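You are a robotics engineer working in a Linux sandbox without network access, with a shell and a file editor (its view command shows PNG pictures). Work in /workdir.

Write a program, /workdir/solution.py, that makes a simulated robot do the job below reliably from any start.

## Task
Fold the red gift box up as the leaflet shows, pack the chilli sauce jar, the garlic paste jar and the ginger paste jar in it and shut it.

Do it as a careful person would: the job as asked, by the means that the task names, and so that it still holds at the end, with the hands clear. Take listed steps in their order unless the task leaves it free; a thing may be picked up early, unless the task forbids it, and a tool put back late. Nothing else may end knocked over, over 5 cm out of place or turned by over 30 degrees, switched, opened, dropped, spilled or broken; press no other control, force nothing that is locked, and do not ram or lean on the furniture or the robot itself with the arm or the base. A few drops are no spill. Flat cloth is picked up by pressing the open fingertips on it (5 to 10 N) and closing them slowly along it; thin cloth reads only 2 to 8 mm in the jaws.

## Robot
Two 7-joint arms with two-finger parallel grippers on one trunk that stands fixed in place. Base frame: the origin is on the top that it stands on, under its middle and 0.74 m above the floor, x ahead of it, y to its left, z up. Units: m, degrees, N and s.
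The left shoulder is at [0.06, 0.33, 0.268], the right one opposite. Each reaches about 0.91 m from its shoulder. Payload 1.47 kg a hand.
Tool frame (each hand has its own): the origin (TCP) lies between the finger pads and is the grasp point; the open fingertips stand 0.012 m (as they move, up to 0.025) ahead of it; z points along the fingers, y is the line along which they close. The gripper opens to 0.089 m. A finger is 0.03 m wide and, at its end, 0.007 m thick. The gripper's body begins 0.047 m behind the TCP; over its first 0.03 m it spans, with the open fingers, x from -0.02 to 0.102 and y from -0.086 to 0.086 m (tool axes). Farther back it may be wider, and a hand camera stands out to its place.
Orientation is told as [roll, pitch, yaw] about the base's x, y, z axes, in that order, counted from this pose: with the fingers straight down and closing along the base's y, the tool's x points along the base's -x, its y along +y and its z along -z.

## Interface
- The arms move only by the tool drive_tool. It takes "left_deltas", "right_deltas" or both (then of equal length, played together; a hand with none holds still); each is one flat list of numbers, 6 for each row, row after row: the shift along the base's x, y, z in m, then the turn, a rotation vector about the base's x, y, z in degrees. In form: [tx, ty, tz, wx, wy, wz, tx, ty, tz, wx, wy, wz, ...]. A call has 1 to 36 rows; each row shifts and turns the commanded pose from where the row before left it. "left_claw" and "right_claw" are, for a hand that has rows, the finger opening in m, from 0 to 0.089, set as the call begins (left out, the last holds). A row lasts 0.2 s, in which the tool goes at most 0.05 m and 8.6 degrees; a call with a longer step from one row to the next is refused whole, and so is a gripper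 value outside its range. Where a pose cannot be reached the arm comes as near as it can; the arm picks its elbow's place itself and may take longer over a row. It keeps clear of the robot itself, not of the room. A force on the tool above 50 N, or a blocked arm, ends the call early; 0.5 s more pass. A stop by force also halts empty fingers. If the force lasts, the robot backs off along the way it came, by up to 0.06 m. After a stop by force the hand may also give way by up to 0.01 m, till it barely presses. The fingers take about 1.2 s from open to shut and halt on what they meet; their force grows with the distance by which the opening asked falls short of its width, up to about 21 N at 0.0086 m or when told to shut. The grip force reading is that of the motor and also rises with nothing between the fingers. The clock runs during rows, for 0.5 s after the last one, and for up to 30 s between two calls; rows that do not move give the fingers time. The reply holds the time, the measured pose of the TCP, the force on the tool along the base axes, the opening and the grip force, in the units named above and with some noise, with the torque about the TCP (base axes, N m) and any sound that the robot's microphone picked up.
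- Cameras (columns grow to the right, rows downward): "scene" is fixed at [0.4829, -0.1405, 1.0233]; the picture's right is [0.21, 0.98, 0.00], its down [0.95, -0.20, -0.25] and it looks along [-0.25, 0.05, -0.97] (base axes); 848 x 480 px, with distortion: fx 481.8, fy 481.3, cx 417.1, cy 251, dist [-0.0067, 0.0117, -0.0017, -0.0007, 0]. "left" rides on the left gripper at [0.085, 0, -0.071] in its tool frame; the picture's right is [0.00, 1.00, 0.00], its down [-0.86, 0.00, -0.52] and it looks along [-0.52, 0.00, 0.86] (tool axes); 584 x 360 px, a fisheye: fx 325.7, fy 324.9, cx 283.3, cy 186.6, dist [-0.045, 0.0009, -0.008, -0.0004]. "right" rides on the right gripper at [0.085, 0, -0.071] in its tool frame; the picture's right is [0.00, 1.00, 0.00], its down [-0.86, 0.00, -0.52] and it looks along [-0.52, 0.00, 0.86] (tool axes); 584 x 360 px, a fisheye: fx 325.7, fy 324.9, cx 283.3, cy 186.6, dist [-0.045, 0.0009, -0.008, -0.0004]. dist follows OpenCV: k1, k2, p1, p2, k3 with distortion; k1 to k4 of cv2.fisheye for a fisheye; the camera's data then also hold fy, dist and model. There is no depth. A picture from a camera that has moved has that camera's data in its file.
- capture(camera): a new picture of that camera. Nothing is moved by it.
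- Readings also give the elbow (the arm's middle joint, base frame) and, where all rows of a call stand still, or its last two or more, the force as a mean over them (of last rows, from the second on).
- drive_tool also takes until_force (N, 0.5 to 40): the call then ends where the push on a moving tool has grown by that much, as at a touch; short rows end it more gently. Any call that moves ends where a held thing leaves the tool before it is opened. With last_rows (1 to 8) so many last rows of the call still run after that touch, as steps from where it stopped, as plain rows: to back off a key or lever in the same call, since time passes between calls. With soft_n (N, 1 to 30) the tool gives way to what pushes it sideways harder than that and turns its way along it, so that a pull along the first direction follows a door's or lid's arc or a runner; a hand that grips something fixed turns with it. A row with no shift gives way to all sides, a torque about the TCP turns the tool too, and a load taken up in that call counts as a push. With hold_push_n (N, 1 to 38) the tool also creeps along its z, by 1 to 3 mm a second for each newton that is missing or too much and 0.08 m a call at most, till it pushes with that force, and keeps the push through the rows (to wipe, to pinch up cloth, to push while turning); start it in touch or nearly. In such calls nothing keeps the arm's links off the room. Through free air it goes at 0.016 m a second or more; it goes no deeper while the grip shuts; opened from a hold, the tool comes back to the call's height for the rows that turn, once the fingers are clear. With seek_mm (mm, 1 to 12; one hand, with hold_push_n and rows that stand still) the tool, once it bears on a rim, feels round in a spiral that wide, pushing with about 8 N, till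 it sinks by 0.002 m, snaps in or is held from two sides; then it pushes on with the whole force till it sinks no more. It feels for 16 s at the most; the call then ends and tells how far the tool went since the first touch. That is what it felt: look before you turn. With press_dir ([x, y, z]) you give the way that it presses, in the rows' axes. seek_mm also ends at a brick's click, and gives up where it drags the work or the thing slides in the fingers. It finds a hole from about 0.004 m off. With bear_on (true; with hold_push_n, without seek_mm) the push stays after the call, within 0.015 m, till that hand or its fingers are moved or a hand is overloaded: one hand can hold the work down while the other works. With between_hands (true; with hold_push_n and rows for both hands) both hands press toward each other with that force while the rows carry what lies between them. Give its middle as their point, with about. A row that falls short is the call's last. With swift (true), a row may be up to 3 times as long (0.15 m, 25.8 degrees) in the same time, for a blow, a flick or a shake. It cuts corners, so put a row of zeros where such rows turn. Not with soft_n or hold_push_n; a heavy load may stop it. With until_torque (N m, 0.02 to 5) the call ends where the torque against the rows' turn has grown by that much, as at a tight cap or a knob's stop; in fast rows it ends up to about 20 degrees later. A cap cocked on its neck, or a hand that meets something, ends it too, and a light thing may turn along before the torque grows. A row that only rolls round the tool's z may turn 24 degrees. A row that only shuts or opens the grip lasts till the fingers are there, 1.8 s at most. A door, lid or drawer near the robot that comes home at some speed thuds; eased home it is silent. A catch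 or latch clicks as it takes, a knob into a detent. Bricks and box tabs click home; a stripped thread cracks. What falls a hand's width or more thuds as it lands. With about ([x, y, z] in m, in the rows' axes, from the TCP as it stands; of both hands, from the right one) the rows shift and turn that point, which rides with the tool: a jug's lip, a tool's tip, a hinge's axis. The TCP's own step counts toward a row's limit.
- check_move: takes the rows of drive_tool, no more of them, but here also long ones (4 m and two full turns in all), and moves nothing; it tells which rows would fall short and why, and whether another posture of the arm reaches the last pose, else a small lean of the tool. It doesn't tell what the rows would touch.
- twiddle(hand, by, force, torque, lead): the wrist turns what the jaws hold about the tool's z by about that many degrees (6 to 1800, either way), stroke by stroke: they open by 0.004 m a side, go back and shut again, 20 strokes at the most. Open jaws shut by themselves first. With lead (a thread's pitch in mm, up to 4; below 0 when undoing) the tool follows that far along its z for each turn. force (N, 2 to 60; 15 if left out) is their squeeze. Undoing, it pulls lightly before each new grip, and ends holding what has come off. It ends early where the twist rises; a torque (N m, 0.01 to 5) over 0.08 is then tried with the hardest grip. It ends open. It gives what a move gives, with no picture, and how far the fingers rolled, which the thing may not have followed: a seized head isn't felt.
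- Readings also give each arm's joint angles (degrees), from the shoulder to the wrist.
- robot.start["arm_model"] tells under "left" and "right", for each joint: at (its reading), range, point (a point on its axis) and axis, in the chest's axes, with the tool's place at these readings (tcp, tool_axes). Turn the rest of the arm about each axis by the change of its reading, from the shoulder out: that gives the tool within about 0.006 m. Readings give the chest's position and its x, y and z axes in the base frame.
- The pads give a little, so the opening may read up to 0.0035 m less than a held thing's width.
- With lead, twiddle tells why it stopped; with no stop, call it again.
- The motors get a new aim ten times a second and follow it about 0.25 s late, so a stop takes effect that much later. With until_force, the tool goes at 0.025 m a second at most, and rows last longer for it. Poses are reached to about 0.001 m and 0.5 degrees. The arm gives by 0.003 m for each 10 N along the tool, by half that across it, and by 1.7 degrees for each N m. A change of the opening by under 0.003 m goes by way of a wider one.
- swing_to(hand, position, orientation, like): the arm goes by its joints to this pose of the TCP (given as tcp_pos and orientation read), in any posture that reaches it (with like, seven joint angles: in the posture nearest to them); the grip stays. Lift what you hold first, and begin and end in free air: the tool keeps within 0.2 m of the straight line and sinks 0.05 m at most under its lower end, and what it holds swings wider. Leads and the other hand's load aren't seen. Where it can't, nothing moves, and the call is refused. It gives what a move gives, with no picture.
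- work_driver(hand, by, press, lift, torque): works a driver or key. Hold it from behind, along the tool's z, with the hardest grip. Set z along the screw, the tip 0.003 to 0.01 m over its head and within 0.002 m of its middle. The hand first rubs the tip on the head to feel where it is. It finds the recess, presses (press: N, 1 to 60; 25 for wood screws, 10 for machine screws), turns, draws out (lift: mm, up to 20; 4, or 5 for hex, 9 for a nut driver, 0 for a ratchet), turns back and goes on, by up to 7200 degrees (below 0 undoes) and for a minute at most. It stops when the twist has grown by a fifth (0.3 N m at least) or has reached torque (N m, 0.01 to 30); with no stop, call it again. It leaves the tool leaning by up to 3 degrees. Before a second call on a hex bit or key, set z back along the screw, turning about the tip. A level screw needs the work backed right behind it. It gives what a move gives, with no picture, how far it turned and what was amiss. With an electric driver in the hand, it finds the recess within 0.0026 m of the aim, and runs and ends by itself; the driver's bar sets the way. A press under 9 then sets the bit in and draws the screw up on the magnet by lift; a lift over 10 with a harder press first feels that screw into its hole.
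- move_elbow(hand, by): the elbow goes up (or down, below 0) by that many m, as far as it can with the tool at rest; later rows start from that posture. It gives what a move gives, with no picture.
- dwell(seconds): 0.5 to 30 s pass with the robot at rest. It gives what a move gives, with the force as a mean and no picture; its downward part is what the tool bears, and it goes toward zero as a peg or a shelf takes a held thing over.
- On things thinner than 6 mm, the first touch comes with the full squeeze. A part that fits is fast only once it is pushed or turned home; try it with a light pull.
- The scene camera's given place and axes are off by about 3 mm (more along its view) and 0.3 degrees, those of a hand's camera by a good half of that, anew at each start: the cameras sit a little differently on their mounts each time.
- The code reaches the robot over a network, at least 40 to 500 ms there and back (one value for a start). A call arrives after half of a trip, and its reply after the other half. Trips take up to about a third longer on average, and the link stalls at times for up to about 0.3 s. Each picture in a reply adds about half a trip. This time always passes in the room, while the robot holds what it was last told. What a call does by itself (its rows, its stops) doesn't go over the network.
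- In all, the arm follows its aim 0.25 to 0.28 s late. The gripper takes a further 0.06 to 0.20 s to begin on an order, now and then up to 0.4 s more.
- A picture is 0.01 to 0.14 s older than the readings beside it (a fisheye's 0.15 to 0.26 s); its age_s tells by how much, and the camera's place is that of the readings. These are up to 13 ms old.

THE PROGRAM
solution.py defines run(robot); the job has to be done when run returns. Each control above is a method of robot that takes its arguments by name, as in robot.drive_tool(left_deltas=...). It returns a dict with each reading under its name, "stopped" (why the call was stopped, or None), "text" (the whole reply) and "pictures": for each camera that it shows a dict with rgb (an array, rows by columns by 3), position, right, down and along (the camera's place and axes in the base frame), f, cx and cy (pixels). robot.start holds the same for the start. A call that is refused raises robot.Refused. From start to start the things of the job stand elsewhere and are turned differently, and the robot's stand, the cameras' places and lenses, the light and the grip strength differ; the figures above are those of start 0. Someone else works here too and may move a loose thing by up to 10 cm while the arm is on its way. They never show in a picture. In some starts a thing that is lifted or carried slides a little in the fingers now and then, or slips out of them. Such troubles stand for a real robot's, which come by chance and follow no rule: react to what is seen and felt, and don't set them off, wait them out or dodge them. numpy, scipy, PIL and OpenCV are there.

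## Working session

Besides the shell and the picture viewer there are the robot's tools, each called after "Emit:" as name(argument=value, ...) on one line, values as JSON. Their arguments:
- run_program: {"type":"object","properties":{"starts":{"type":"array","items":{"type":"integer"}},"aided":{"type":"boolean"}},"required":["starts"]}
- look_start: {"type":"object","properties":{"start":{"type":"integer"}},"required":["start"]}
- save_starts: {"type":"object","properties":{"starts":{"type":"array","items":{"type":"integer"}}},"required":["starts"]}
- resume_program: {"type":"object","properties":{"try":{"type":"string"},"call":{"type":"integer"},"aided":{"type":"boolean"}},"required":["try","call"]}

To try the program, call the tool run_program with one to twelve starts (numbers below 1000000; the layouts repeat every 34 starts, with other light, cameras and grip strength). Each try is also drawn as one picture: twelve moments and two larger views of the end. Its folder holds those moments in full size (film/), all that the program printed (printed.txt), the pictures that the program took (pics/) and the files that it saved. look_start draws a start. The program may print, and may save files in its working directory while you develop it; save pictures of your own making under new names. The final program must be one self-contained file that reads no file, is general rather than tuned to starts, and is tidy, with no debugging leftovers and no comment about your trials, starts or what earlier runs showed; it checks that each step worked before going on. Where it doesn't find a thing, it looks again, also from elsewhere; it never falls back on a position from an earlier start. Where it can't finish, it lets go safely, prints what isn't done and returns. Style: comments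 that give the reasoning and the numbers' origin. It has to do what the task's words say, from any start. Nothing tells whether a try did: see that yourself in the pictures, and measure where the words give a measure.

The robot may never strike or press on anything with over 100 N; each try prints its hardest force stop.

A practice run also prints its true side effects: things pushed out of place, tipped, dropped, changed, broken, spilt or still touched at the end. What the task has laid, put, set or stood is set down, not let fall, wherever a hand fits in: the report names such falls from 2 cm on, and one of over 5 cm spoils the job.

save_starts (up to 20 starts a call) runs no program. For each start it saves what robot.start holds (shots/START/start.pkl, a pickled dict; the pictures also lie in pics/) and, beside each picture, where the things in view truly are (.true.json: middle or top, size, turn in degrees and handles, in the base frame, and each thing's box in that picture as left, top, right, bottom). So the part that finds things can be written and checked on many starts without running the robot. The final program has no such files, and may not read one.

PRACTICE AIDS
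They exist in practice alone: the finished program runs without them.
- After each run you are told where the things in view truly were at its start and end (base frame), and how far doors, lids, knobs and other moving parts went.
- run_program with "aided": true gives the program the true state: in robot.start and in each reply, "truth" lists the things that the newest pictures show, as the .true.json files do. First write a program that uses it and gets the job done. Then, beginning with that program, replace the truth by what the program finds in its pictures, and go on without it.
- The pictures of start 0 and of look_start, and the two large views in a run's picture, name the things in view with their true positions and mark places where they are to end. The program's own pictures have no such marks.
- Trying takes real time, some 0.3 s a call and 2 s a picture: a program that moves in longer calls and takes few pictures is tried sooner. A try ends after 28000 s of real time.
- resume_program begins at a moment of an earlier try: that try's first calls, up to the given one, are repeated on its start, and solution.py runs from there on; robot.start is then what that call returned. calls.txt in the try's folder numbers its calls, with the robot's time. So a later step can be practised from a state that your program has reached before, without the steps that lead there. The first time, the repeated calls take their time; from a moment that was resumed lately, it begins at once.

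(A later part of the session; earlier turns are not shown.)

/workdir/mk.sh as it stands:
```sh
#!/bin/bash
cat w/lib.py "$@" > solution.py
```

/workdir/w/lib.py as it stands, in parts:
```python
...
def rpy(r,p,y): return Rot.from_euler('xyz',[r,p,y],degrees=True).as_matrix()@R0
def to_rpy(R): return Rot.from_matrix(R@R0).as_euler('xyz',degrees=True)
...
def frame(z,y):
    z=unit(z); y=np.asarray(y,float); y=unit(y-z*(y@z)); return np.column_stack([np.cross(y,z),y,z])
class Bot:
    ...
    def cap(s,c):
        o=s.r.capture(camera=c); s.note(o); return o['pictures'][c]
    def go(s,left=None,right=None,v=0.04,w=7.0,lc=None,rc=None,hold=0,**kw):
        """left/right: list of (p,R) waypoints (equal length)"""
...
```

```bash
cd /workdir; ls runs/003_start0 runs/003_start0/*/; cat runs/003_start0/calls.txt | cut -c1-200; head -30 runs/003_start0/printed.txt | cut -c1-400
```

```text
runs/003_start0:
calls.txt
film
film.png
pics
printed.txt
solution.py

runs/003_start0/film/:
00_0s.png
01_0s.png
02_3s.png
03_3s.png
04_3s.png
05_9s.png
06_9s.png
07_11s.png
08_11s.png
09_11s.png
10_11s.png
11_11s.png

runs/003_start0/pics/:
000_left.json
000_left.png
000_right.json
000_right.png
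000_scene.json
000_scene.png
002_left.json
002_left.png
003_scene.json
003_scene.png
005_left.json
005_left.png
010_right.json
010_right.png
011_scene.json
011_scene.png
1 2.4 s drive_tool
2 2.5 s capture
3 2.6 s capture
4 4.2 s drive_tool
5 4.3 s capture
6 6.0 s drive_tool
7 9.0 s drive_tool
8 11.2 s drive_tool
9 11.3 s capture
10 11.4 s capture
<class 'list'> ['Refused', 'start']
dict_keys(['stopped', 'text', 'time_s', 'left_tcp_pos', 'left_orientation', 'left_wrist_force', 'left_ft_torque', 'left_width', 'left_grip_force', 'left_joint angles', 'left_elbow', 'right_tcp_pos', 'right_orientation', 'right_wrist_force', 'right_ft_torque', 'right_width', 'right_grip_force', 'right_joint angles', 'right_elbow', "left joints allow a turn about the tool's z of", "right joints allo
time_s: 2.4
left_tcp_pos: [0.269, 0.0499, 0.25]
left_orientation: [-0.1, 24.9, 0.0]
left_wrist_force: [0.1, 0.5, 0.0]
left_ft_torque: [-0.02, -0.02, -0.05]
left_width: 0.0888
left_grip_force: 0.1
left_joint angles: [47.7, -9.6, -5.3, 123.3, 15.8, 85.2, -141.4]
left_elbow: [0.063, 0.3307, 0.5651]
right_tcp_pos: [0.3493, -0.4508, 0.299]
right_orientation: [-0.1, 0.0, 0.0]
right_wrist_force: [-0.6, -0.8, -0.5]
right_ft_torque: [0.01, 0.01, -0.02]
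right_width: 0.0887
right_grip_force: 0.1
right_joint angles: [56.4, -63.3, -47.0, 130.9, -41.6, 99.6, -157.8]
right_elbow: [-0.045, -0.5559, 0.4331]
left joints allow a turn about the tool's z of: [30.0, -320.0]
right joints allow a turn about the tool's z of: [360.0, -50.0]
chest position: [-0.0, 0.0, 0.2679]
chest axes: [[1.0, -0.0001, 0.0], [0.0001, 1.0, 0.0], [0.0, 0.0, 1.0]]
[]
red gift box {'name': 'red gift box', 'centre': [0.251, -0.059, 0.002], 'size': [0.196, 0.113, 0.003], 'yaw': 88.0, 'tilt': 0, 'foot_top_z': [0.0, 0.003]}
chilli sauce jar {'name': 'chilli sauce jar', 'centre': [0.097, 0.223, 0.02], 'size': [0.046, 0.046, 0.04], 'yaw': 16.0, 'tilt': 0, 'foot_top_z': [0.0, 0.04]}
inside {'name': 'red gift box inside', 'top': [0.247, -0.058, 0.003], 'size': [0.152, 0.086], 'yaw': 88.0}
garlic paste jar {'name': 'garlic paste jar', 'centre': [0.31, 0.214, 0.02], 'size': [0.046, 0.046, 0.04], 'yaw': 159.0, 'tilt': 0, 'foot_top_z': [0.0, 0.04]}
ginger paste jar {'name': 'ginger paste jar', 'centre': [0.27, -0.418, 0.02], 'size': [0.046, 0.046, 0.04], 'yaw': 119.0, 'tilt': 0, 'foot_top_z': [0.0, 0.04]}
right front ear {'name': 'red gift box right front ear', 'centre': [0.344, 0.058, 0.002], 'handles': [[0.341, 0.077, 0.002]], 'moves': 'turns', 'axis': [1.0, -0.04, 0.0], 'pivot': [0.345, 0.032, 0.002], 'now': -0.0, 'shut_open': [90.0, 0.0]}
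```

View /workdir/runs/003_start0/film.png

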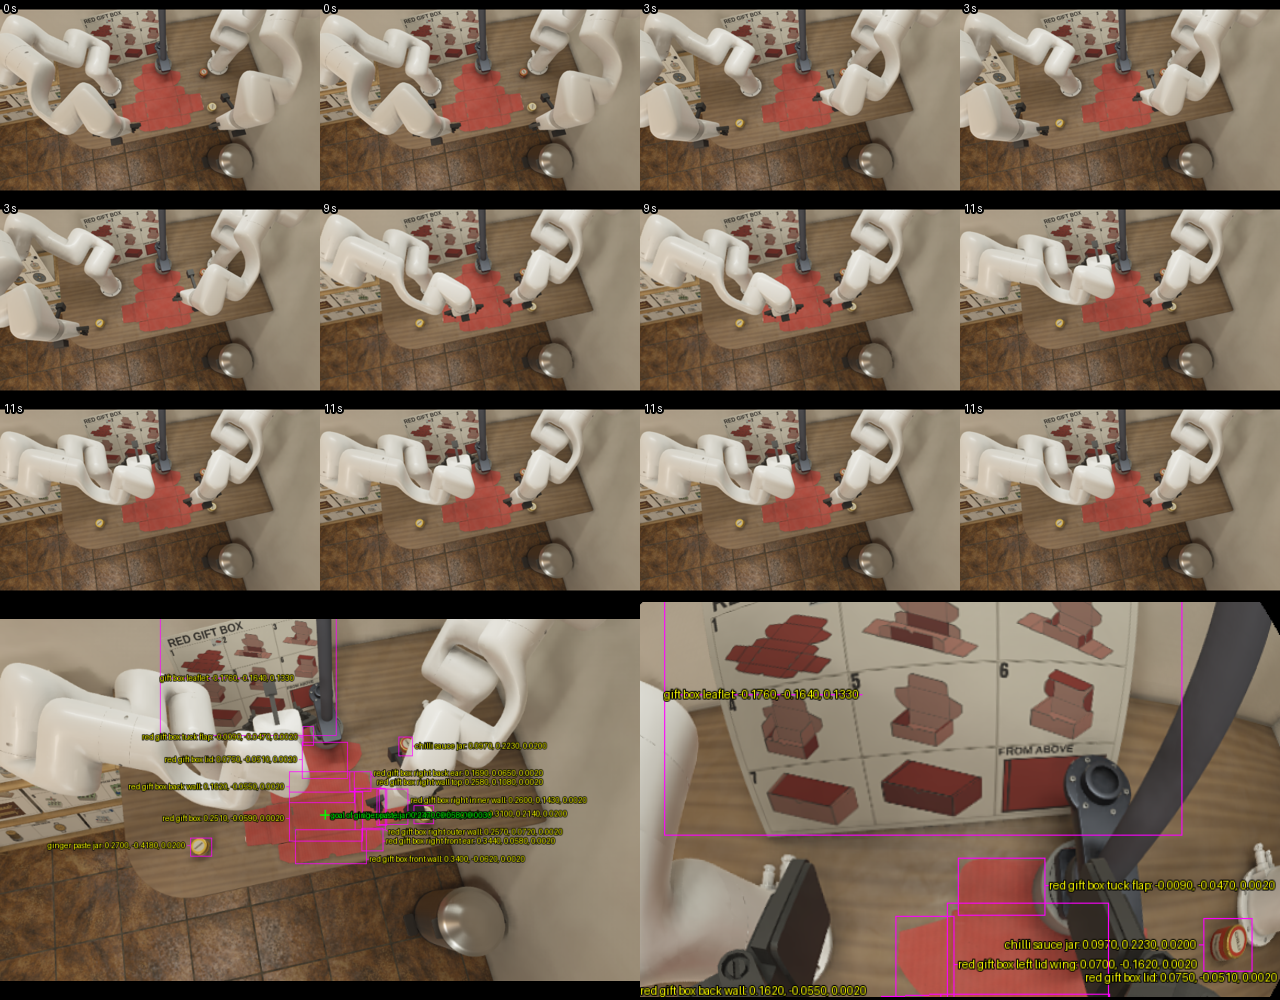

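```bash
cd /workdir; python3 -c "
import cv2,numpy as np
p='runs/003_start0/pics/'
a=cv2.imread(p+'010_right.png')
a=cv2.resize(a[0:220,50:470],None,fx=3,fy=3,interpolation=cv2.INTER_CUBIC)
b=np.hstack([cv2.imread(p+'002_left.png'),cv2.imread(p+'005_left.png')])
b=cv2.resize(b,(a.shape[1],int(360*a.shape[1]/1168)),interpolation=cv2.INTER_CUBIC)
cv2.imwrite('w/v.png',np.vstack([a,b]))
"
```

```text
(no output)
```

View /workdir/w/v.png

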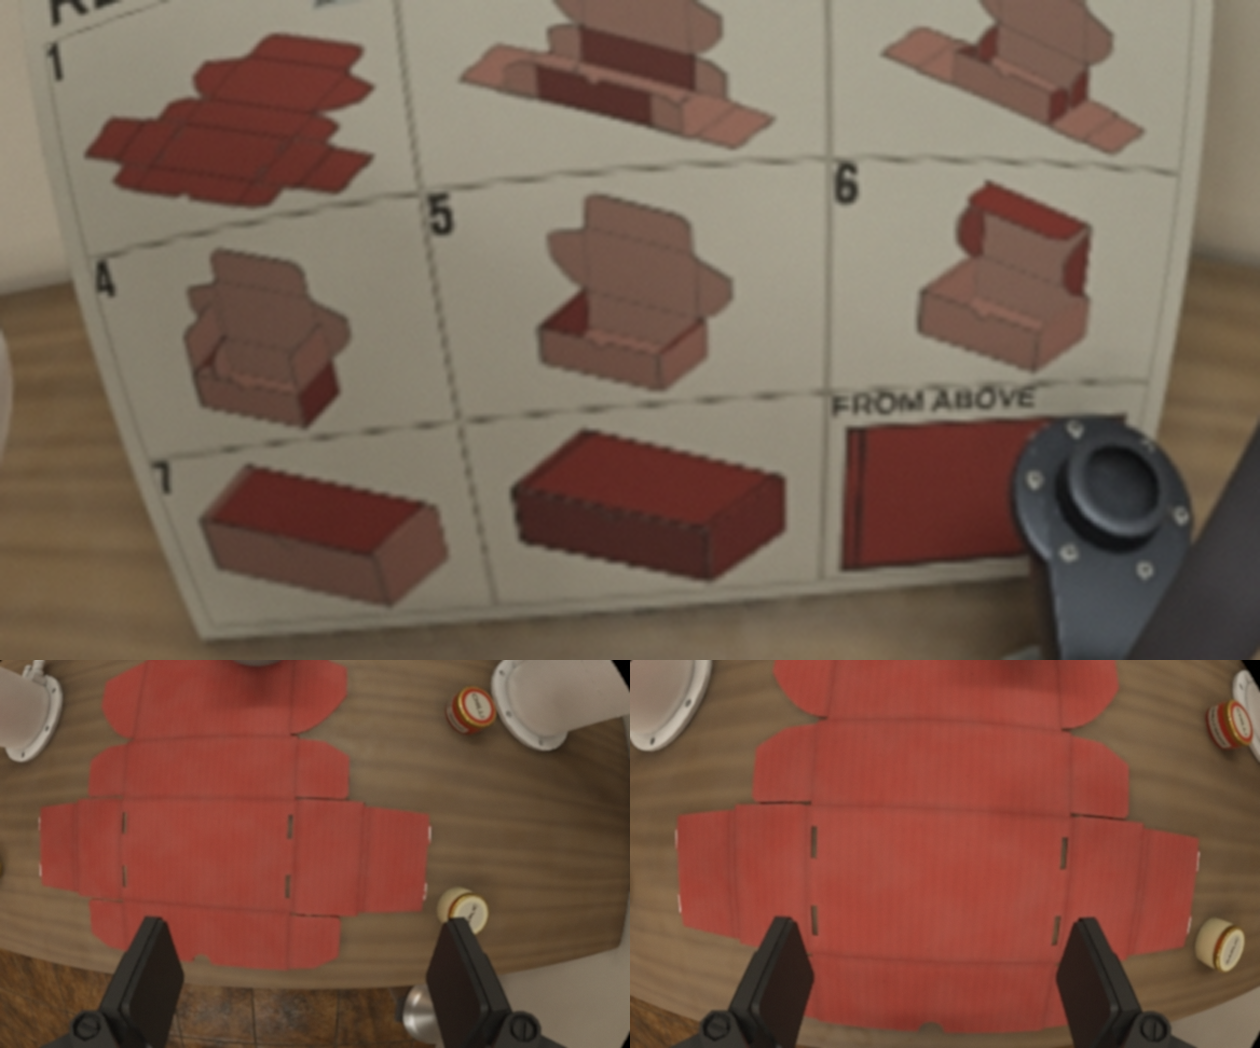

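```bash
cd /workdir; cat > w/cam.py <<'E'
import numpy as np, cv2, json
def load(p):
    d=json.load(open(p+'.json')); d={k:(np.array(v) if isinstance(v,list) else v) for k,v in d.items()}
    d['rgb']=cv2.imread(p+'.png')[:,:,::-1].copy(); return d
def project(pic,P):
    P=np.asarray(P,float)-pic['position']
    x,y,z=P@pic['right'],P@pic['down'],P@pic['along']
    k=pic['dist']
    if pic['model']=='fisheye':
        r=np.hypot(x,y)+1e-12; t=np.arctan2(r,z); t2=t*t
        s=t*(1+t2*(k[0]+t2*(k[1]+t2*(k[2]+t2*k[3]))))/r; a,b=x*s,y*s; ok=t<1.3
    else:
        ok=z>0.02; zz=np.where(ok,z,1); x,y=x/zz,y/zz; r2=x*x+y*y; s=1+r2*(k[0]+r2*(k[1]+r2*k[4]))
        a=x*s+2*k[2]*x*y+k[3]*(r2+2*x*x); b=y*s+k[2]*(r2+2*y*y)+2*k[3]*x*y; ok&=r2<2
    return np.stack([np.where(ok,pic['cx']+pic['f']*a,-1e4),np.where(ok,pic['cy']+pic['fy']*b,-1e4)],-1)
E
cat > w/rect.py <<'E'
import sys; sys.path.insert(0,'w')
from cam import *
c=np.array([0.251,-0.059,0.003]); a=np.radians(87.8); u=np.array([np.cos(a),np.sin(a),0]); v=np.cross([0,0,1],u)
S=2500
U,V=np.meshgrid(np.arange(-0.26,0.26,1/S),np.arange(0.32,-0.14,-1/S))
P=c+U[...,None]*u+V[...,None]*v
outs=[]
for n in ('005_left','010_right','002_left'):
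    pic=load('runs/003_start0/pics/'+n); m=project(pic,P).astype(np.float32)
    outs.append(cv2.remap(pic['rgb'][:,:,::-1],m[...,0],m[...,1],cv2.INTER_CUBIC))
im=outs[0].copy(); k=V>0.17; im[k]=outs[1][k]; k=(V>0.13)&(V<0.21); im[k]=outs[2][k]
for x in np.arange(-0.26,0.26,0.02):
    X=int((x+0.26)*S); cv2.line(im,(X,0),(X,im.shape[0]),(255,255,0),1) if abs(round(x*50)%5)==0 else None
    cv2.putText(im,f'{x*1000:.0f}',(X-12,im.shape[0]-5),0,0.4,(255,255,255),1)
    for y in np.arange(-0.14,0.32,0.02): cv2.circle(im,(X,int((0.32-y)*S)),1,(255,255,255),-1)
for y in np.arange(-0.14,0.32,0.02): cv2.putText(im,f'{y*1000:.0f}',(2,int((0.32-y)*S)+4),0,0.4,(255,255,255),1)
cv2.imwrite('w/v.png',im)
E
python3 w/rect.py
```

```text
(no output)
```

View /workdir/w/v.png

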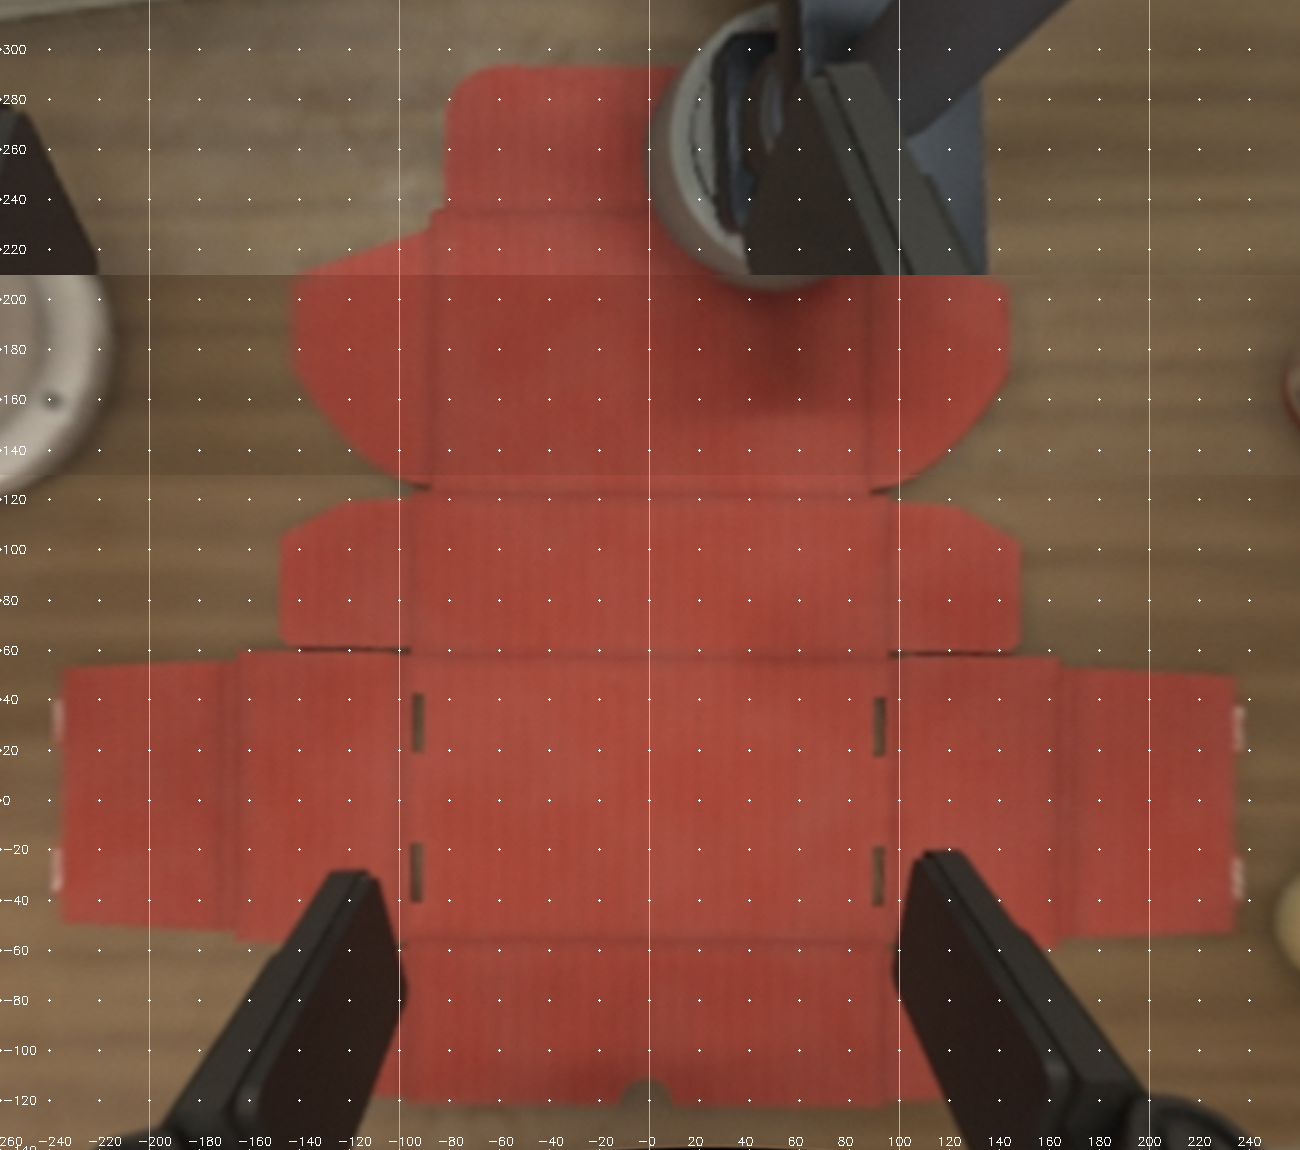

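```bash
cd /workdir
cat > w/e2.py <<'E'
def run(robot):
    b=Bot(robot)
    # right hand poses, left hand looks horizontally along -y
    camd=np.array([-0.52,0,0.86]); 
    Rl=rpy(-60,0,0)
    Rl=frame([0,-np.sin(np.radians(59)),-np.cos(np.radians(59))],[1,0,0])
    if (Rl@camd)[2]<-0.3: Rl=frame([0,-np.sin(np.radians(59)),-np.cos(np.radians(59))],[-1,0,0])
    print(Rl,Rl@camd,to_rpy(Rl))
    b.go(right=([0.36,-0.15,0.15],rpy(0,0,0)),left=([0.36,0.2,0.25],rpy(0,0,0)))
    b.go(left=([0.36,0.12,0.22],Rl))
    for yaw in (0,90):
        for c in (0.089,0.0):
            b.go(right=([0.36,-0.15,0.15],rpy(0,0,yaw)),rc=c,hold=8)
            b.cap('left'); print('POSE',b.last['right_tcp_pos'],b.last['right_orientation'],b.last['right_width'])
    b.go(left=([0.36,0.0,0.12],Rl))
    for yaw in (90,0):
        for c in (0.0,0.089):
            b.go(right=([0.36,-0.10,0.15],rpy(0,0,yaw)),rc=c,hold=8)
            b.cap('left'); print('POSE',b.last['right_tcp_pos'],b.last['right_orientation'],b.last['right_width'])
E
./mk.sh w/e2.py
```

```text
(no output)
```

Emit:
run_program(starts=[0], aided=true)

```text
start 0: the program ran to its end; ended at 36 s after 19 calls; force stops 0; side effects: none; picture: runs/004_start0/film.png
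truly, at the start (base frame, m): red gift box middle [0.251, -0.059, 0.002], turned 88.0 degrees; chilli sauce jar middle [0.097, 0.223, 0.02], turned 16.0 degrees; red gift box inside top [0.247, -0.058, 0.003], turned 88.0 degrees; garlic paste jar middle [0.31, 0.214, 0.02], turned 159.0 degrees; ginger paste jar middle [0.27, -0.418, 0.02], turned 119.0 degrees; red gift box right front ear middle [0.344, 0.058, 0.002], turned to -0.0 degrees (shut 90.0, open 0.0); red gift box left front ear middle [0.334, -0.182, 0.002], turned to -0.0 degrees (shut 90.0, open 0.0); red gift box right inner wall middle [0.26, 0.143, 0.002], turned to 0.0 degrees (shut 90.0, open 0.0); red gift box left inner wall middle [0.242, -0.261, 0.002], turned to 0.0 degrees (shut 90.0, open 0.0); red gift box left wall top middle [0.244, -0.225, 0.002], turned to 0.0 degrees (shut 90.0, open 0.0); red gift box right wall top middle [0.258, 0.108, 0.002], turned to 0.0 degrees (shut 90.0, open 0.0); red gift box left outer wall middle [0.245, -0.189, 0.002], turned to -0.0 degrees (shut 90.0, open 0.0); red gift box right outer wall middle [0.257, 0.072, 0.002], turned to -0.0 degrees (shut 90.0, open 0.0); red gift box front wall middle [0.34, -0.062, 0.002], turned to 0.0 degrees (shut 90.0, open 0.0); red gift box left back ear middle [0.158, -0.175, 0.002], turned to 0.0 degrees (shut 90.0, open 0.0); red gift box right back ear middle [0.169, 0.065, 0.002], turned to 0.0 degrees (shut 90.0, open 0.0)
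truly, at the end (base frame, m): red gift box middle [0.251, -0.059, 0.002], turned 88.0 degrees; chilli sauce jar middle [0.097, 0.223, 0.02], turned 16.0 degrees; red gift box inside top [0.247, -0.058, 0.003], turned 88.0 degrees; garlic paste jar middle [0.31, 0.214, 0.02], turned 159.0 degrees; ginger paste jar middle [0.27, -0.418, 0.02], turned 119.0 degrees; red gift box front wall middle [0.34, -0.062, 0.002], turned to 0.0 degrees (shut 90.0, open 0.0); red gift box left front ear middle [0.334, -0.182, 0.002], turned to -0.0 degrees (shut 90.0, open 0.0); red gift box left outer wall middle [0.245, -0.189, 0.002], turned to -0.0 degrees (shut 90.0, open 0.0); red gift box right front ear middle [0.344, 0.058, 0.002], turned to -0.0 degrees (shut 90.0, open 0.0); red gift box left wall top middle [0.244, -0.225, 0.002], turned to 0.0 degrees (shut 90.0, open 0.0); red gift box left inner wall middle [0.242, -0.261, 0.002], turned to 0.0 degrees (shut 90.0, open 0.0); red gift box right outer wall middle [0.257, 0.072, 0.002], turned to -0.0 degrees (shut 90.0, open 0.0); red gift box back wall middle [0.162, -0.055, 0.002], turned to -0.0 degrees (shut 90.0, open 0.0); red gift box right inner wall middle [0.26, 0.143, 0.002], turned to 0.0 degrees (shut 90.0, open 0.0); red gift box left back ear middle [0.158, -0.175, 0.002], turned to 0.0 degrees (shut 90.0, open 0.0); red gift box right wall top middle [0.258, 0.108, 0.002], turned to 0.0 degrees (shut 90.0, open 0.0)
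truly, parts that move: red gift box right front ear turns from 90 (shut) to 0 (open) degrees: -0 at the start, -0 to -0 on the way, -0 at the end; red gift box left front ear turns from 90 (shut) to 0 (open) degrees: -0 at the start, -0 to -0 on the way, -0 at the end; red gift box right inner wall turns from 90 (shut) to 0 (open) degrees: 0 at the start, 0 to 0 on the way, 0 at the end; red gift box left inner wall turns from 90 (shut) to 0 (open) degrees: 0 at the start, 0 to 0 on the way, 0 at the end; red gift box left wall top turns from 90 (shut) to 0 (open) degrees: 0 at the start, 0 to 0 on the way, 0 at the end; red gift box right wall top turns from 90 (shut) to 0 (open) degrees: 0 at the start, 0 to 0 on the way, 0 at the end; red gift box left outer wall turns from 90 (shut) to 0 (open) degrees: -0 at the start, -0 to -0 on the way, -0 at the end; red gift box right outer wall turns from 90 (shut) to 0 (open) degrees: -0 at the start, -0 to -0 on the way, -0 at the end
[[ 0.          1.          0.        ]
 [ 0.51503807  0.         -0.8571673 ]
 [-0.8571673   0.         -0.51503807]] [ 0.         -1.00498368  0.00279425] [  0. -59. -90.]
STOP stopped in row 6 (left hand): the arm was blocked (forearm on something outside); the commanded pose is now the measured one
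POSE [0.3589, -0.1521, 0.1498] [0.0, -0.1, 0.0] 0.0887
POSE [0.359, -0.1521, 0.1497] [0.0, -0.1, 0.0] 0.0
POSE [0.358, -0.1514, 0.15] [0.1, 0.2, 87.5] 0.0888
POSE [0.358, -0.1514, 0.1498] [0.1, 0.2, 87.5] 0.0
STOP stopped in row 3 (left hand): the arm was blocked (forearm on something outside); the commanded pose is now the measured one
POSE [0.3578, -0.1017, 0.15] [0.1, 0.2, 87.5] 0.0
POSE [0.3579, -0.1017, 0.1498] [0.1, 0.2, 87.5] 0.0889
POSE [0.3576, -0.1014, 0.1497] [0.2, 0.2, -2.4] 0.0001
POSE [0.3576, -0.1014, 0.1495] [0.2, 0.2, -2.4] 0.0887
```

```bash
cd /workdir; ls runs/004_start0/pics runs/004_start0/film | tr '\n' ' '; python3 -c "
import cv2,numpy as np,glob
p='runs/004_start0/'
f=sorted(glob.glob(p+'pics/*_left.png'))[1:]
ims=[cv2.resize(cv2.imread(x),(438,270)) for x in f]
a=np.vstack([np.hstack(ims[:4]),np.hstack(ims[4:8])])
g=sorted(glob.glob(p+'film/*'))
b=np.hstack([cv2.resize(cv2.imread(g[i]),(876,496)) for i in (3,-1)])
cv2.imwrite('w/v.png',np.vstack([a,b]))
"
```

```text
runs/004_start0/film: 00_0s.png 01_7s.png 02_7s.png 03_16s.png 04_16s.png 05_21s.png 06_21s.png 07_27s.png 08_27s.png 09_36s.png 10_36s.png 11_36s.png  runs/004_start0/pics: 000_left.json 000_left.png 000_right.json 000_right.png 000_scene.json 000_scene.png 005_left.json 005_left.png 007_left.json 007_left.png 010_left.json 010_left.png 012_left.json 012_left.png 016_left.json 016_left.png 019_left.json 019_left.png 021_left.json 021_left.png 024_left.json 024_left.png 
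```

View /workdir/w/v.png

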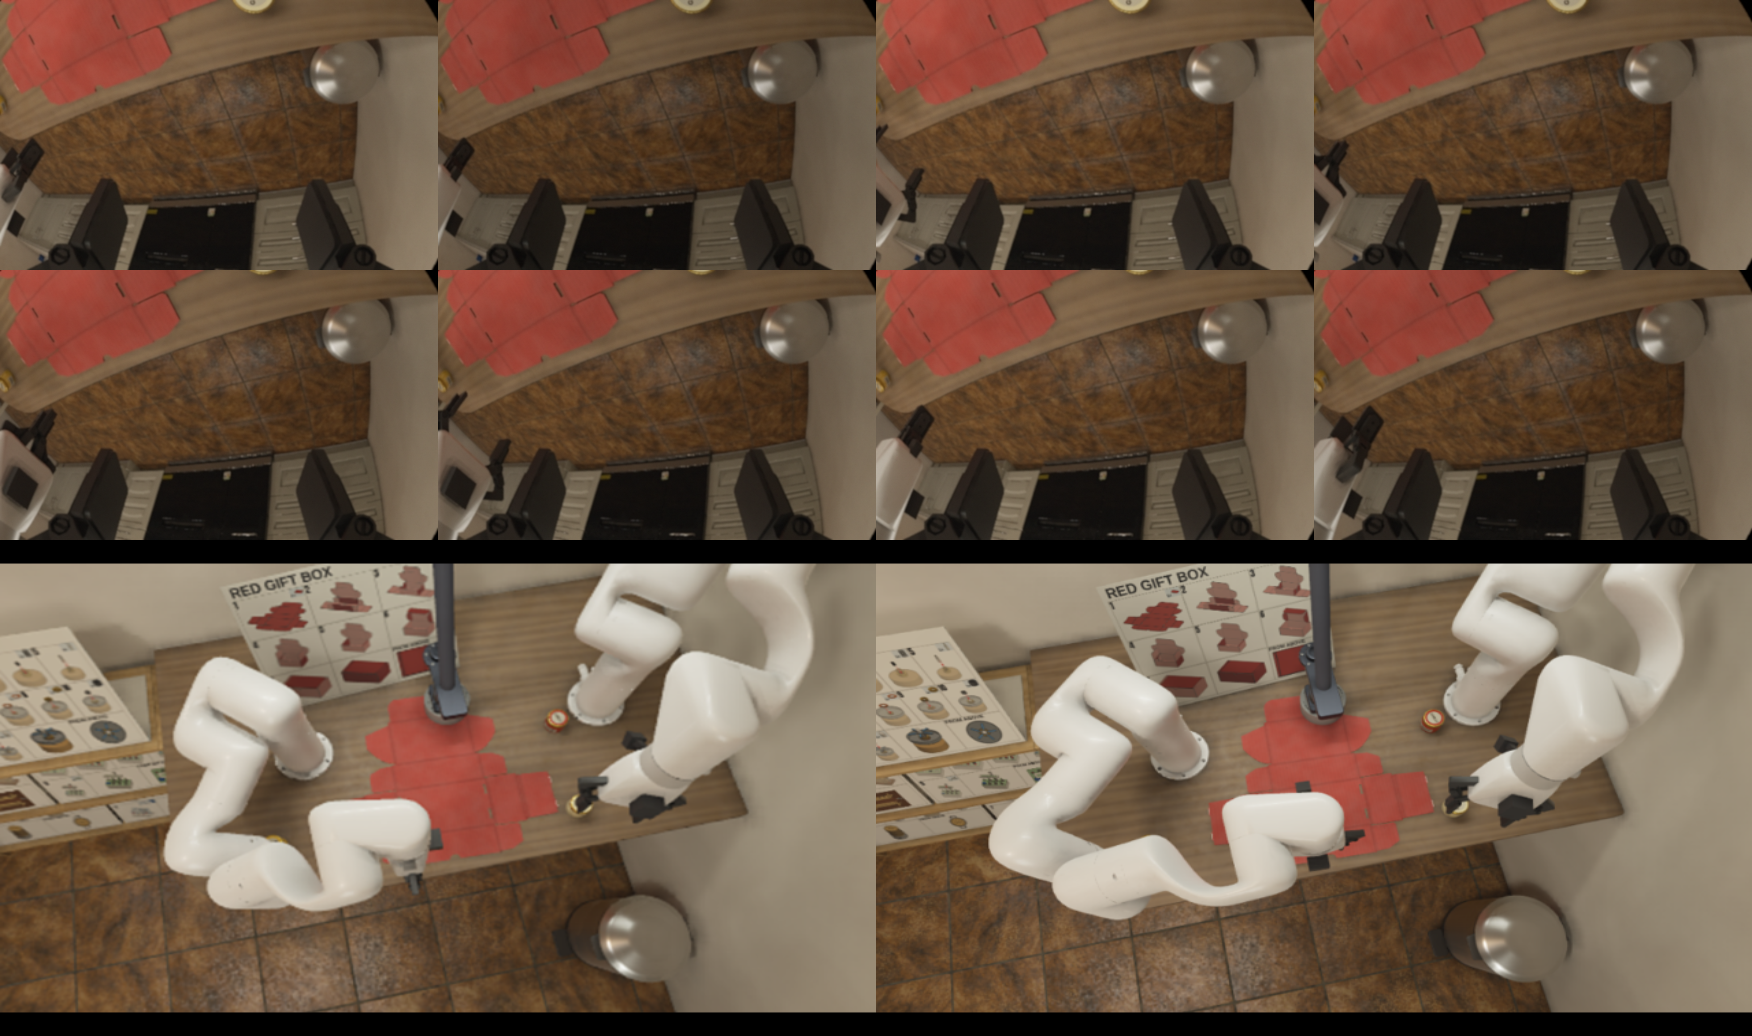

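```bash
cd /workdir; cat > w/rect2.py <<'E'
import sys,pickle; sys.path.insert(0,'w')
from cam import *
S=220
Y,X=np.meshgrid(np.arange(-0.8,0.85,1/S),np.arange(-0.45,0.65,1/S))
P=np.stack([X,Y,0*X],-1)
ims=[]
for s in range(35):
    if s==34: ims.append(ims[-1]*0); continue
    d=pickle.load(open(f'shots/{s}/start.pkl','rb'))
    pic=d['pictures']['scene']; m=project(pic,P).astype(np.float32)
    im=cv2.remap(pic['rgb'][:,:,::-1],m[...,0],m[...,1],cv2.INTER_LINEAR)
    cv2.line(im,(0,int((0.4+0.45)*S)),(999,int((0.4+0.45)*S)),(255,255,0),1)
    cv2.line(im,(int(1.4*S),0),(int(1.4*S),999),(255,255,0),1)
    cv2.putText(im,str(s),(5,20),0,0.7,(0,255,0),2); ims.append(im)
    print(s,d['left_tcp_pos'],d['left_orientation'],d['left_joint angles'],d['right_tcp_pos'],d['right_joint angles']) if s<8 else None
cv2.imwrite('w/v.png',np.vstack([np.hstack(ims[i:i+5]) for i in range(0,35,5)]))
E
python3 w/rect2.py
```

```text
0 [0.4379, 0.15, 0.29] [0.0, 0.0, 0.0] [40.0, -12.0, -13.3, 119.1, -2.9, 72.6, -152.1] [0.3804, -0.2635, 0.3125] [72.6, -45.2, -42.0, 128.9, -28.4, 88.1, -138.8]
1 [0.4614, -0.0364, 0.2449] [0.0, 0.0, 0.0] [38.7, 13.6, 4.2, 97.2, -1.1, 69.3, -136.9] [0.3712, -0.4757, 0.3416] [-59.9, -30.0, 26.1, 123.0, 12.8, 84.6, 141.8]
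2 [0.3849, -0.0721, 0.336] [0.0, 0.0, 0.0] [48.3, 7.7, 3.0, 89.9, -0.4, 82.4, -128.6] [0.4422, -0.4638, 0.2795] [-64.3, -18.8, 39.6, 122.8, 12.5, 72.3, 149.9]
3 [0.3866, 0.063, 0.318] [0.0, 0.0, 0.0] [40.0, -11.2, -0.7, 114.1, -0.1, 77.1, -140.6] [0.3756, -0.2702, 0.3039] [71.4, -46.9, -41.9, 131.1, -29.2, 87.6, -138.9]
4 [0.4487, 0.2865, 0.2971] [0.0, 0.0, 0.0] [71.4, -31.4, -51.9, 121.8, -24.6, 79.8, -151.4] [0.4384, -0.1479, 0.2939] [83.3, -19.0, -50.3, 117.7, -15.0, 75.2, -141.4]
5 [0.4494, 0.4568, 0.2406] [0.0, 0.0, 0.0] [-24.4, -11.9, 5.9, 127.5, 1.4, 64.4, 160.8] [0.4628, -0.0015, 0.2899] [29.0, 8.2, 11.0, 97.0, -1.6, 75.0, -139.6]
6 [0.3796, 0.0962, 0.317] [0.0, 0.0, 0.0] [43.6, -16.3, -6.4, 118.9, -1.8, 77.3, -142.2] [0.4163, -0.3343, 0.3098] [-58.6, -36.4, 43.5, 125.5, 24.3, 83.3, 155.7]
7 [0.3752, 0.5195, 0.3046] [0.0, 0.0, 0.0] [-62.8, -24.6, 26.1, 125.5, 10.8, 77.1, 138.8] [0.4628, 0.0058, 0.32] [30.1, 9.2, 10.8, 90.8, -1.7, 80.2, -138.9]
```

View /workdir/w/v.png

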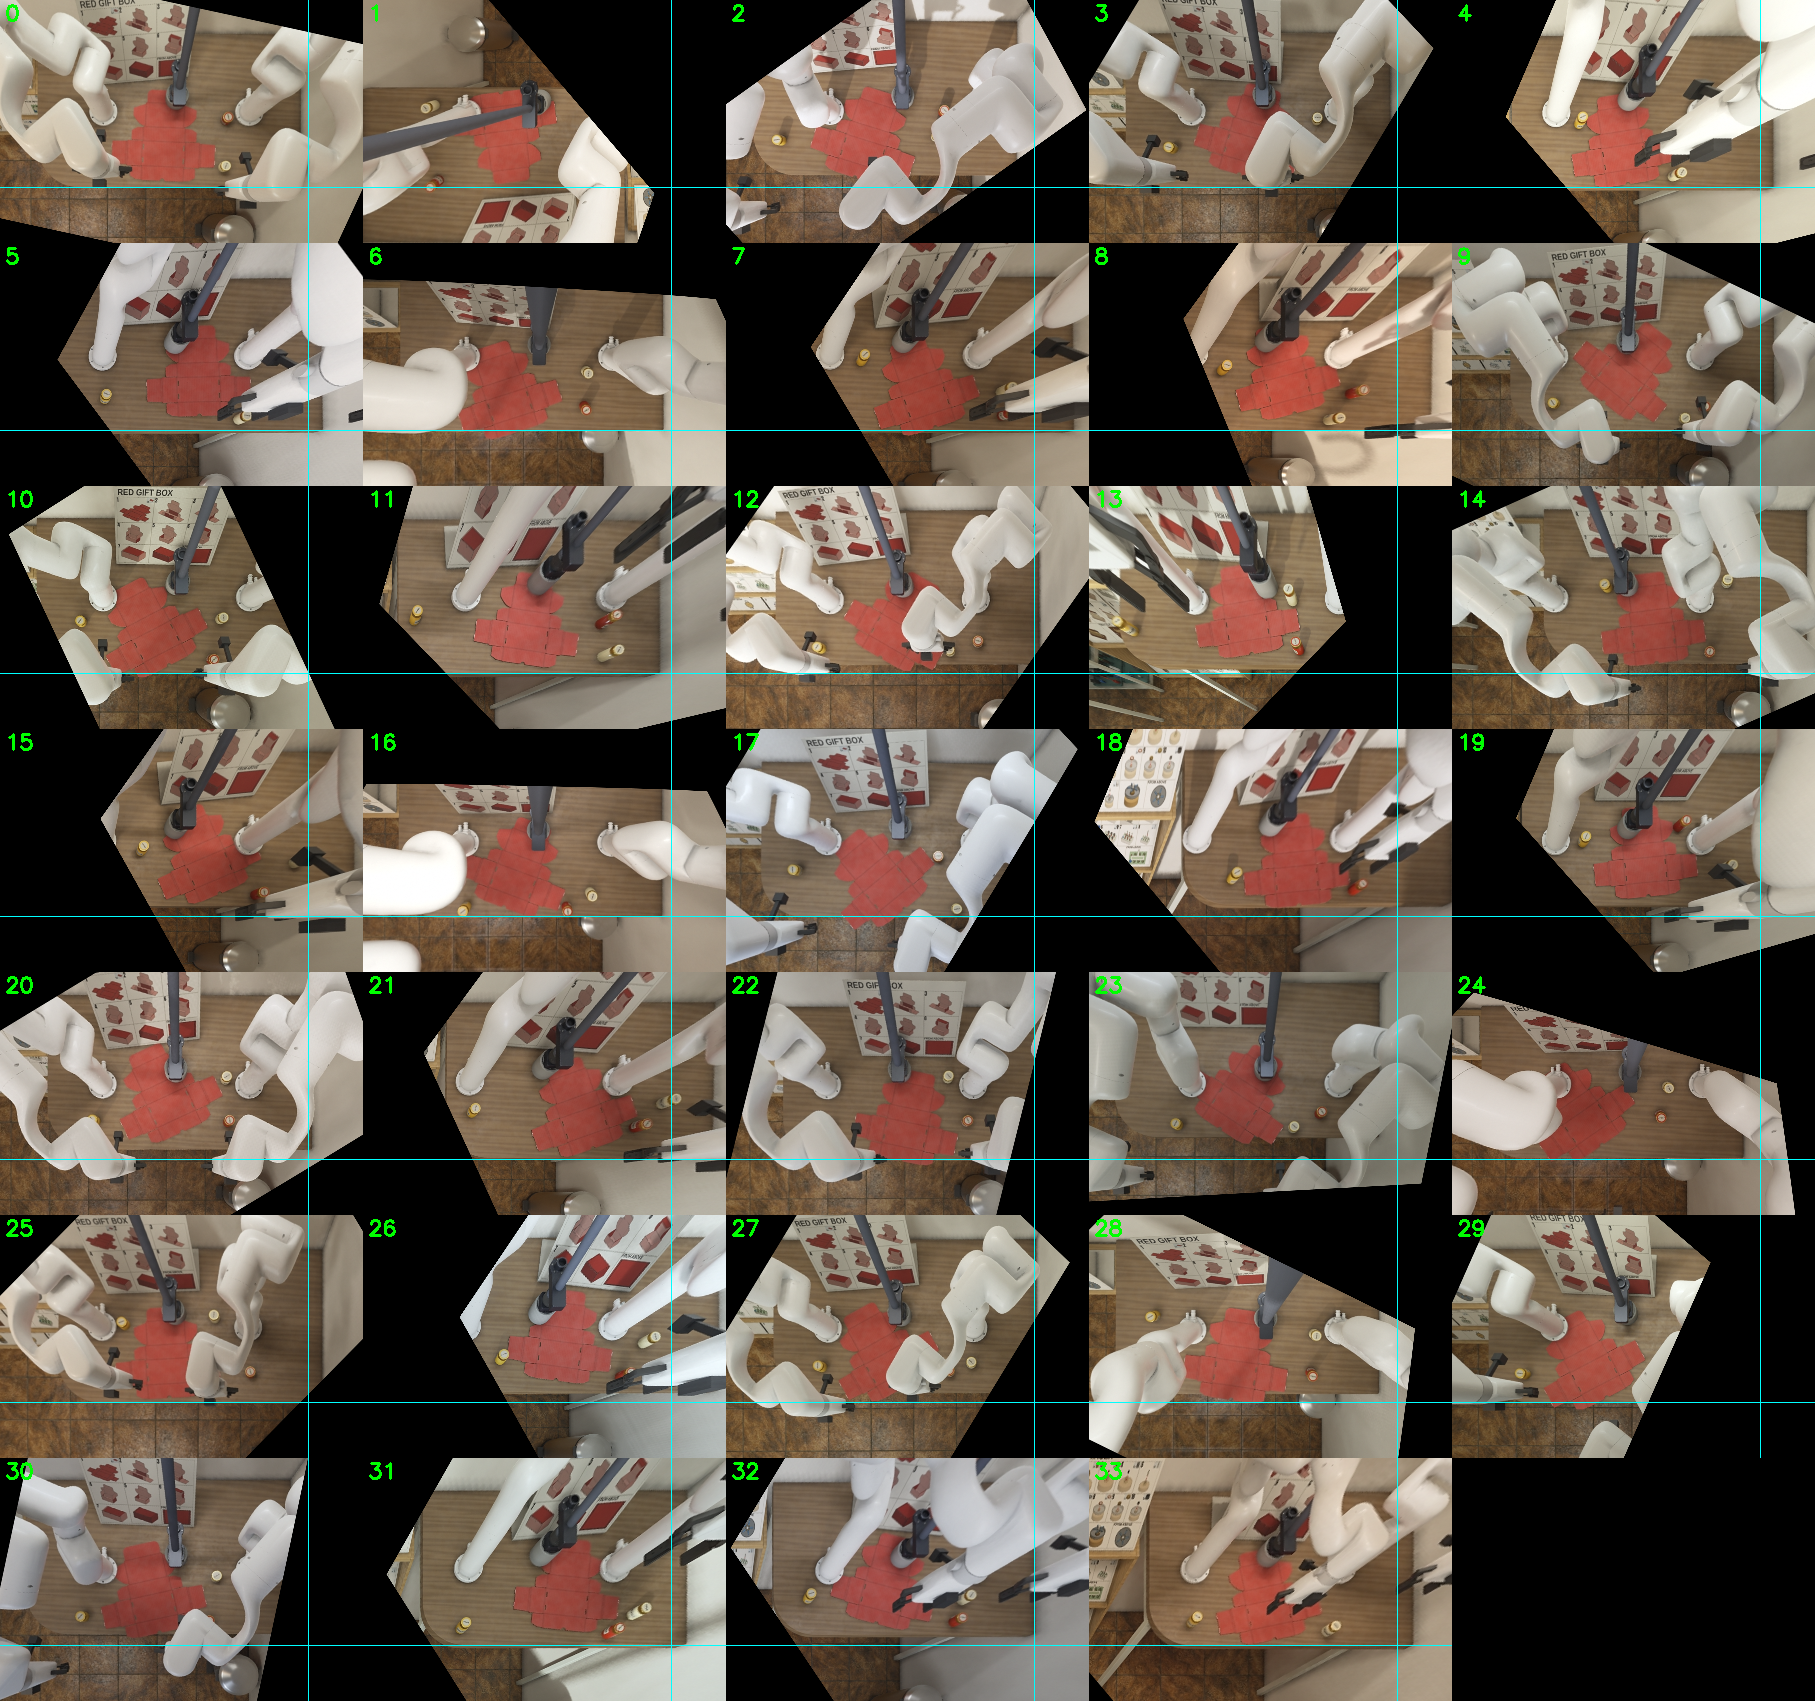

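```bash
cd /workdir; cat > w/kin.py <<'E'
import numpy as np, pickle
from scipy.spatial.transform import Rotation as Rot
def rodr(a,t):
    K=np.array([[0,-a[2],a[1]],[a[2],0,-a[0]],[-a[1],a[0],0]]); return np.eye(3)+np.sin(t)*K+(1-np.cos(t))*K@K
class Arm:
    def __init__(s,m,chest=(0,0,0.2679)):
        s.at=np.array(m['at']); s.rng=np.array(m['range']); s.pt=np.array(m['point'])+chest
        s.ax=np.array(m['axis']); s.ax/=np.linalg.norm(s.ax,axis=1)[:,None]
        s.tcp=np.array(m['tcp'])+chest; s.R=np.array(m['tool_axes']).T
    def fk(s,q):
        R=np.eye(3); t=np.zeros(3); P=[];A=[]
        for i in range(7):
            P.append(R@s.pt[i]+t); A.append(R@s.ax[i])
            Q=rodr(s.ax[i],np.radians(q[i]-s.at[i])); t=t+R@(s.pt[i]-Q@s.pt[i]); R=R@Q
        return R@s.tcp+t,R@s.R,np.array(P),np.array(A)
    def ik(s,p,R,q0,bias=None,n=80):
        q=np.array(q0,float)
        for it in range(n):
            pp,RR,P,A=s.fk(q)
            e=np.r_[p-pp,0.3*Rot.from_matrix(R@RR.T).as_rotvec()]
            J=np.vstack([np.cross(A,pp-P).T,0.3*A.T])
            Ji=J.T@np.linalg.inv(J@J.T+1e-5*np.eye(6)); d=Ji@e
            if bias is not None and it<n-10: d+=(np.eye(7)-Ji@J)@np.radians(bias(q))*0.3
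            d*=min(1,0.3/(np.abs(d).max()+1e-12))
            q=np.clip(q+np.degrees(d),s.rng[:,0]+2,s.rng[:,1]-2)
            if bias is None and np.linalg.norm(e)<1e-5: break
        return q,np.linalg.norm(e)
def arms():
    d=pickle.load(open('/workdir/shots/0/start.pkl','rb')); return {h:Arm(d['arm_model'][h]) for h in ('left','right')}
if __name__=='__main__':
    import sys; sys.path.insert(0,'/workdir/w'); from lib import *
    np.set_printoptions(precision=3,suppress=True)
    A=arms()
    for h in A:
        print(h,A[h].fk(np.zeros(7)))
        for s in (1,4,7):
            d=pickle.load(open(f'/workdir/shots/{s}/start.pkl','rb')); p,R,P,_=A[h].fk(d[h+'_joint angles']); print(p-d[h+'_tcp_pos'],P[3]-d[h+'_elbow'])
        for yaw in (0,90,180,270):
            q,e=A[h].ik(np.array([0.28,0,0.03]),rpy(0,0,yaw),[50,0,0,110,0,70,0],bias=lambda q:np.array([0,0,-q[2],0,0,0,0]))
            print(yaw,q.round(),e,A[h].fk(q)[2][3])
E
python3 w/kin.py
```

```text
left (array([-0.041,  0.33 ,  1.15 ]), array([[-1.,  0.,  0.],
       [-0., -1.,  0.],
       [ 0.,  0.,  1.]]), array([[ 0.06 ,  0.33 ,  0.268],
       [ 0.06 ,  0.33 ,  0.268],
       [ 0.06 ,  0.33 ,  0.561],
       [ 0.112,  0.33 ,  0.561],
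       [ 0.035,  0.33 ,  0.903],
       [ 0.035,  0.33 ,  0.903],
       [-0.041,  0.33 ,  1.   ]]), array([[ 0.,  0., -1.],
       [-0.,  1.,  0.],
       [-0.,  0., -1.],
       [-0.,  1., -0.],
       [-0.,  0., -1.],
       [-0.,  1., -0.],
       [-0., -0., -1.]]))
[-0.  0. -0.] [-0.     0.001 -0.   ]
[-0. -0. -0.] [ 0.001  0.002 -0.   ]
[-0.001  0.     0.   ] [ 0.    -0.    -0.001]
0 [  56.    9.    0.  144.    0.   26. -124.] 1.1025123600173504e-16 [0.115 0.248 0.549]
90 [ 56.   9.   0. 144.   0.  26. -34.] 1.096405886227356e-16 [0.115 0.248 0.549]
180 [ 56.   9.   0. 144.   0.  26.  56.] 3.2394525257848943e-16 [0.115 0.248 0.549]
270 [ 56.   9.   0. 144.   0.  26. 146.] 3.064425505824013e-16 [0.115 0.248 0.549]
right (array([-0.041, -0.33 ,  1.15 ]), array([[-1., -0.,  0.],
       [ 0., -1., -0.],
       [ 0., -0.,  1.]]), array([[ 0.06 , -0.33 ,  0.268],
       [ 0.06 , -0.33 ,  0.268],
       [ 0.06 , -0.33 ,  0.561],
       [ 0.113, -0.33 ,  0.561],
       [ 0.035, -0.33 ,  0.904],
       [ 0.035, -0.33 ,  0.904],
       [-0.041, -0.33 ,  1.   ]]), array([[ 0.,  0.,  1.],
       [-0.,  1.,  0.],
       [ 0., -0.,  1.],
       [ 0.,  1.,  0.],
       [ 0., -0.,  1.],
       [ 0.,  1., -0.],
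       [ 0., -0.,  1.]]))
[-0.     0.    -0.001] [-0.001 -0.001  0.   ]
[ 0. -0.  0.] [-0.001 -0.003 -0.   ]
[-0.  0. -0.] [ 0.001  0.001 -0.002]
0 [  56.    9.    0.  144.    0.   26. -124.] 2.2081521694778687e-16 [ 0.115 -0.248  0.549]
90 [ 56.   9.   0. 144.   0.  26. 146.] 2.929688185552635e-16 [ 0.115 -0.248  0.549]
180 [ 56.   9.   0. 144.   0.  26.  56.] 2.6446797172756747e-16 [ 0.115 -0.248  0.549]
270 [ 56.   9.   0. 144.   0.  26. -34.] 1.648918397127285e-16 [ 0.115 -0.248  0.549]
```

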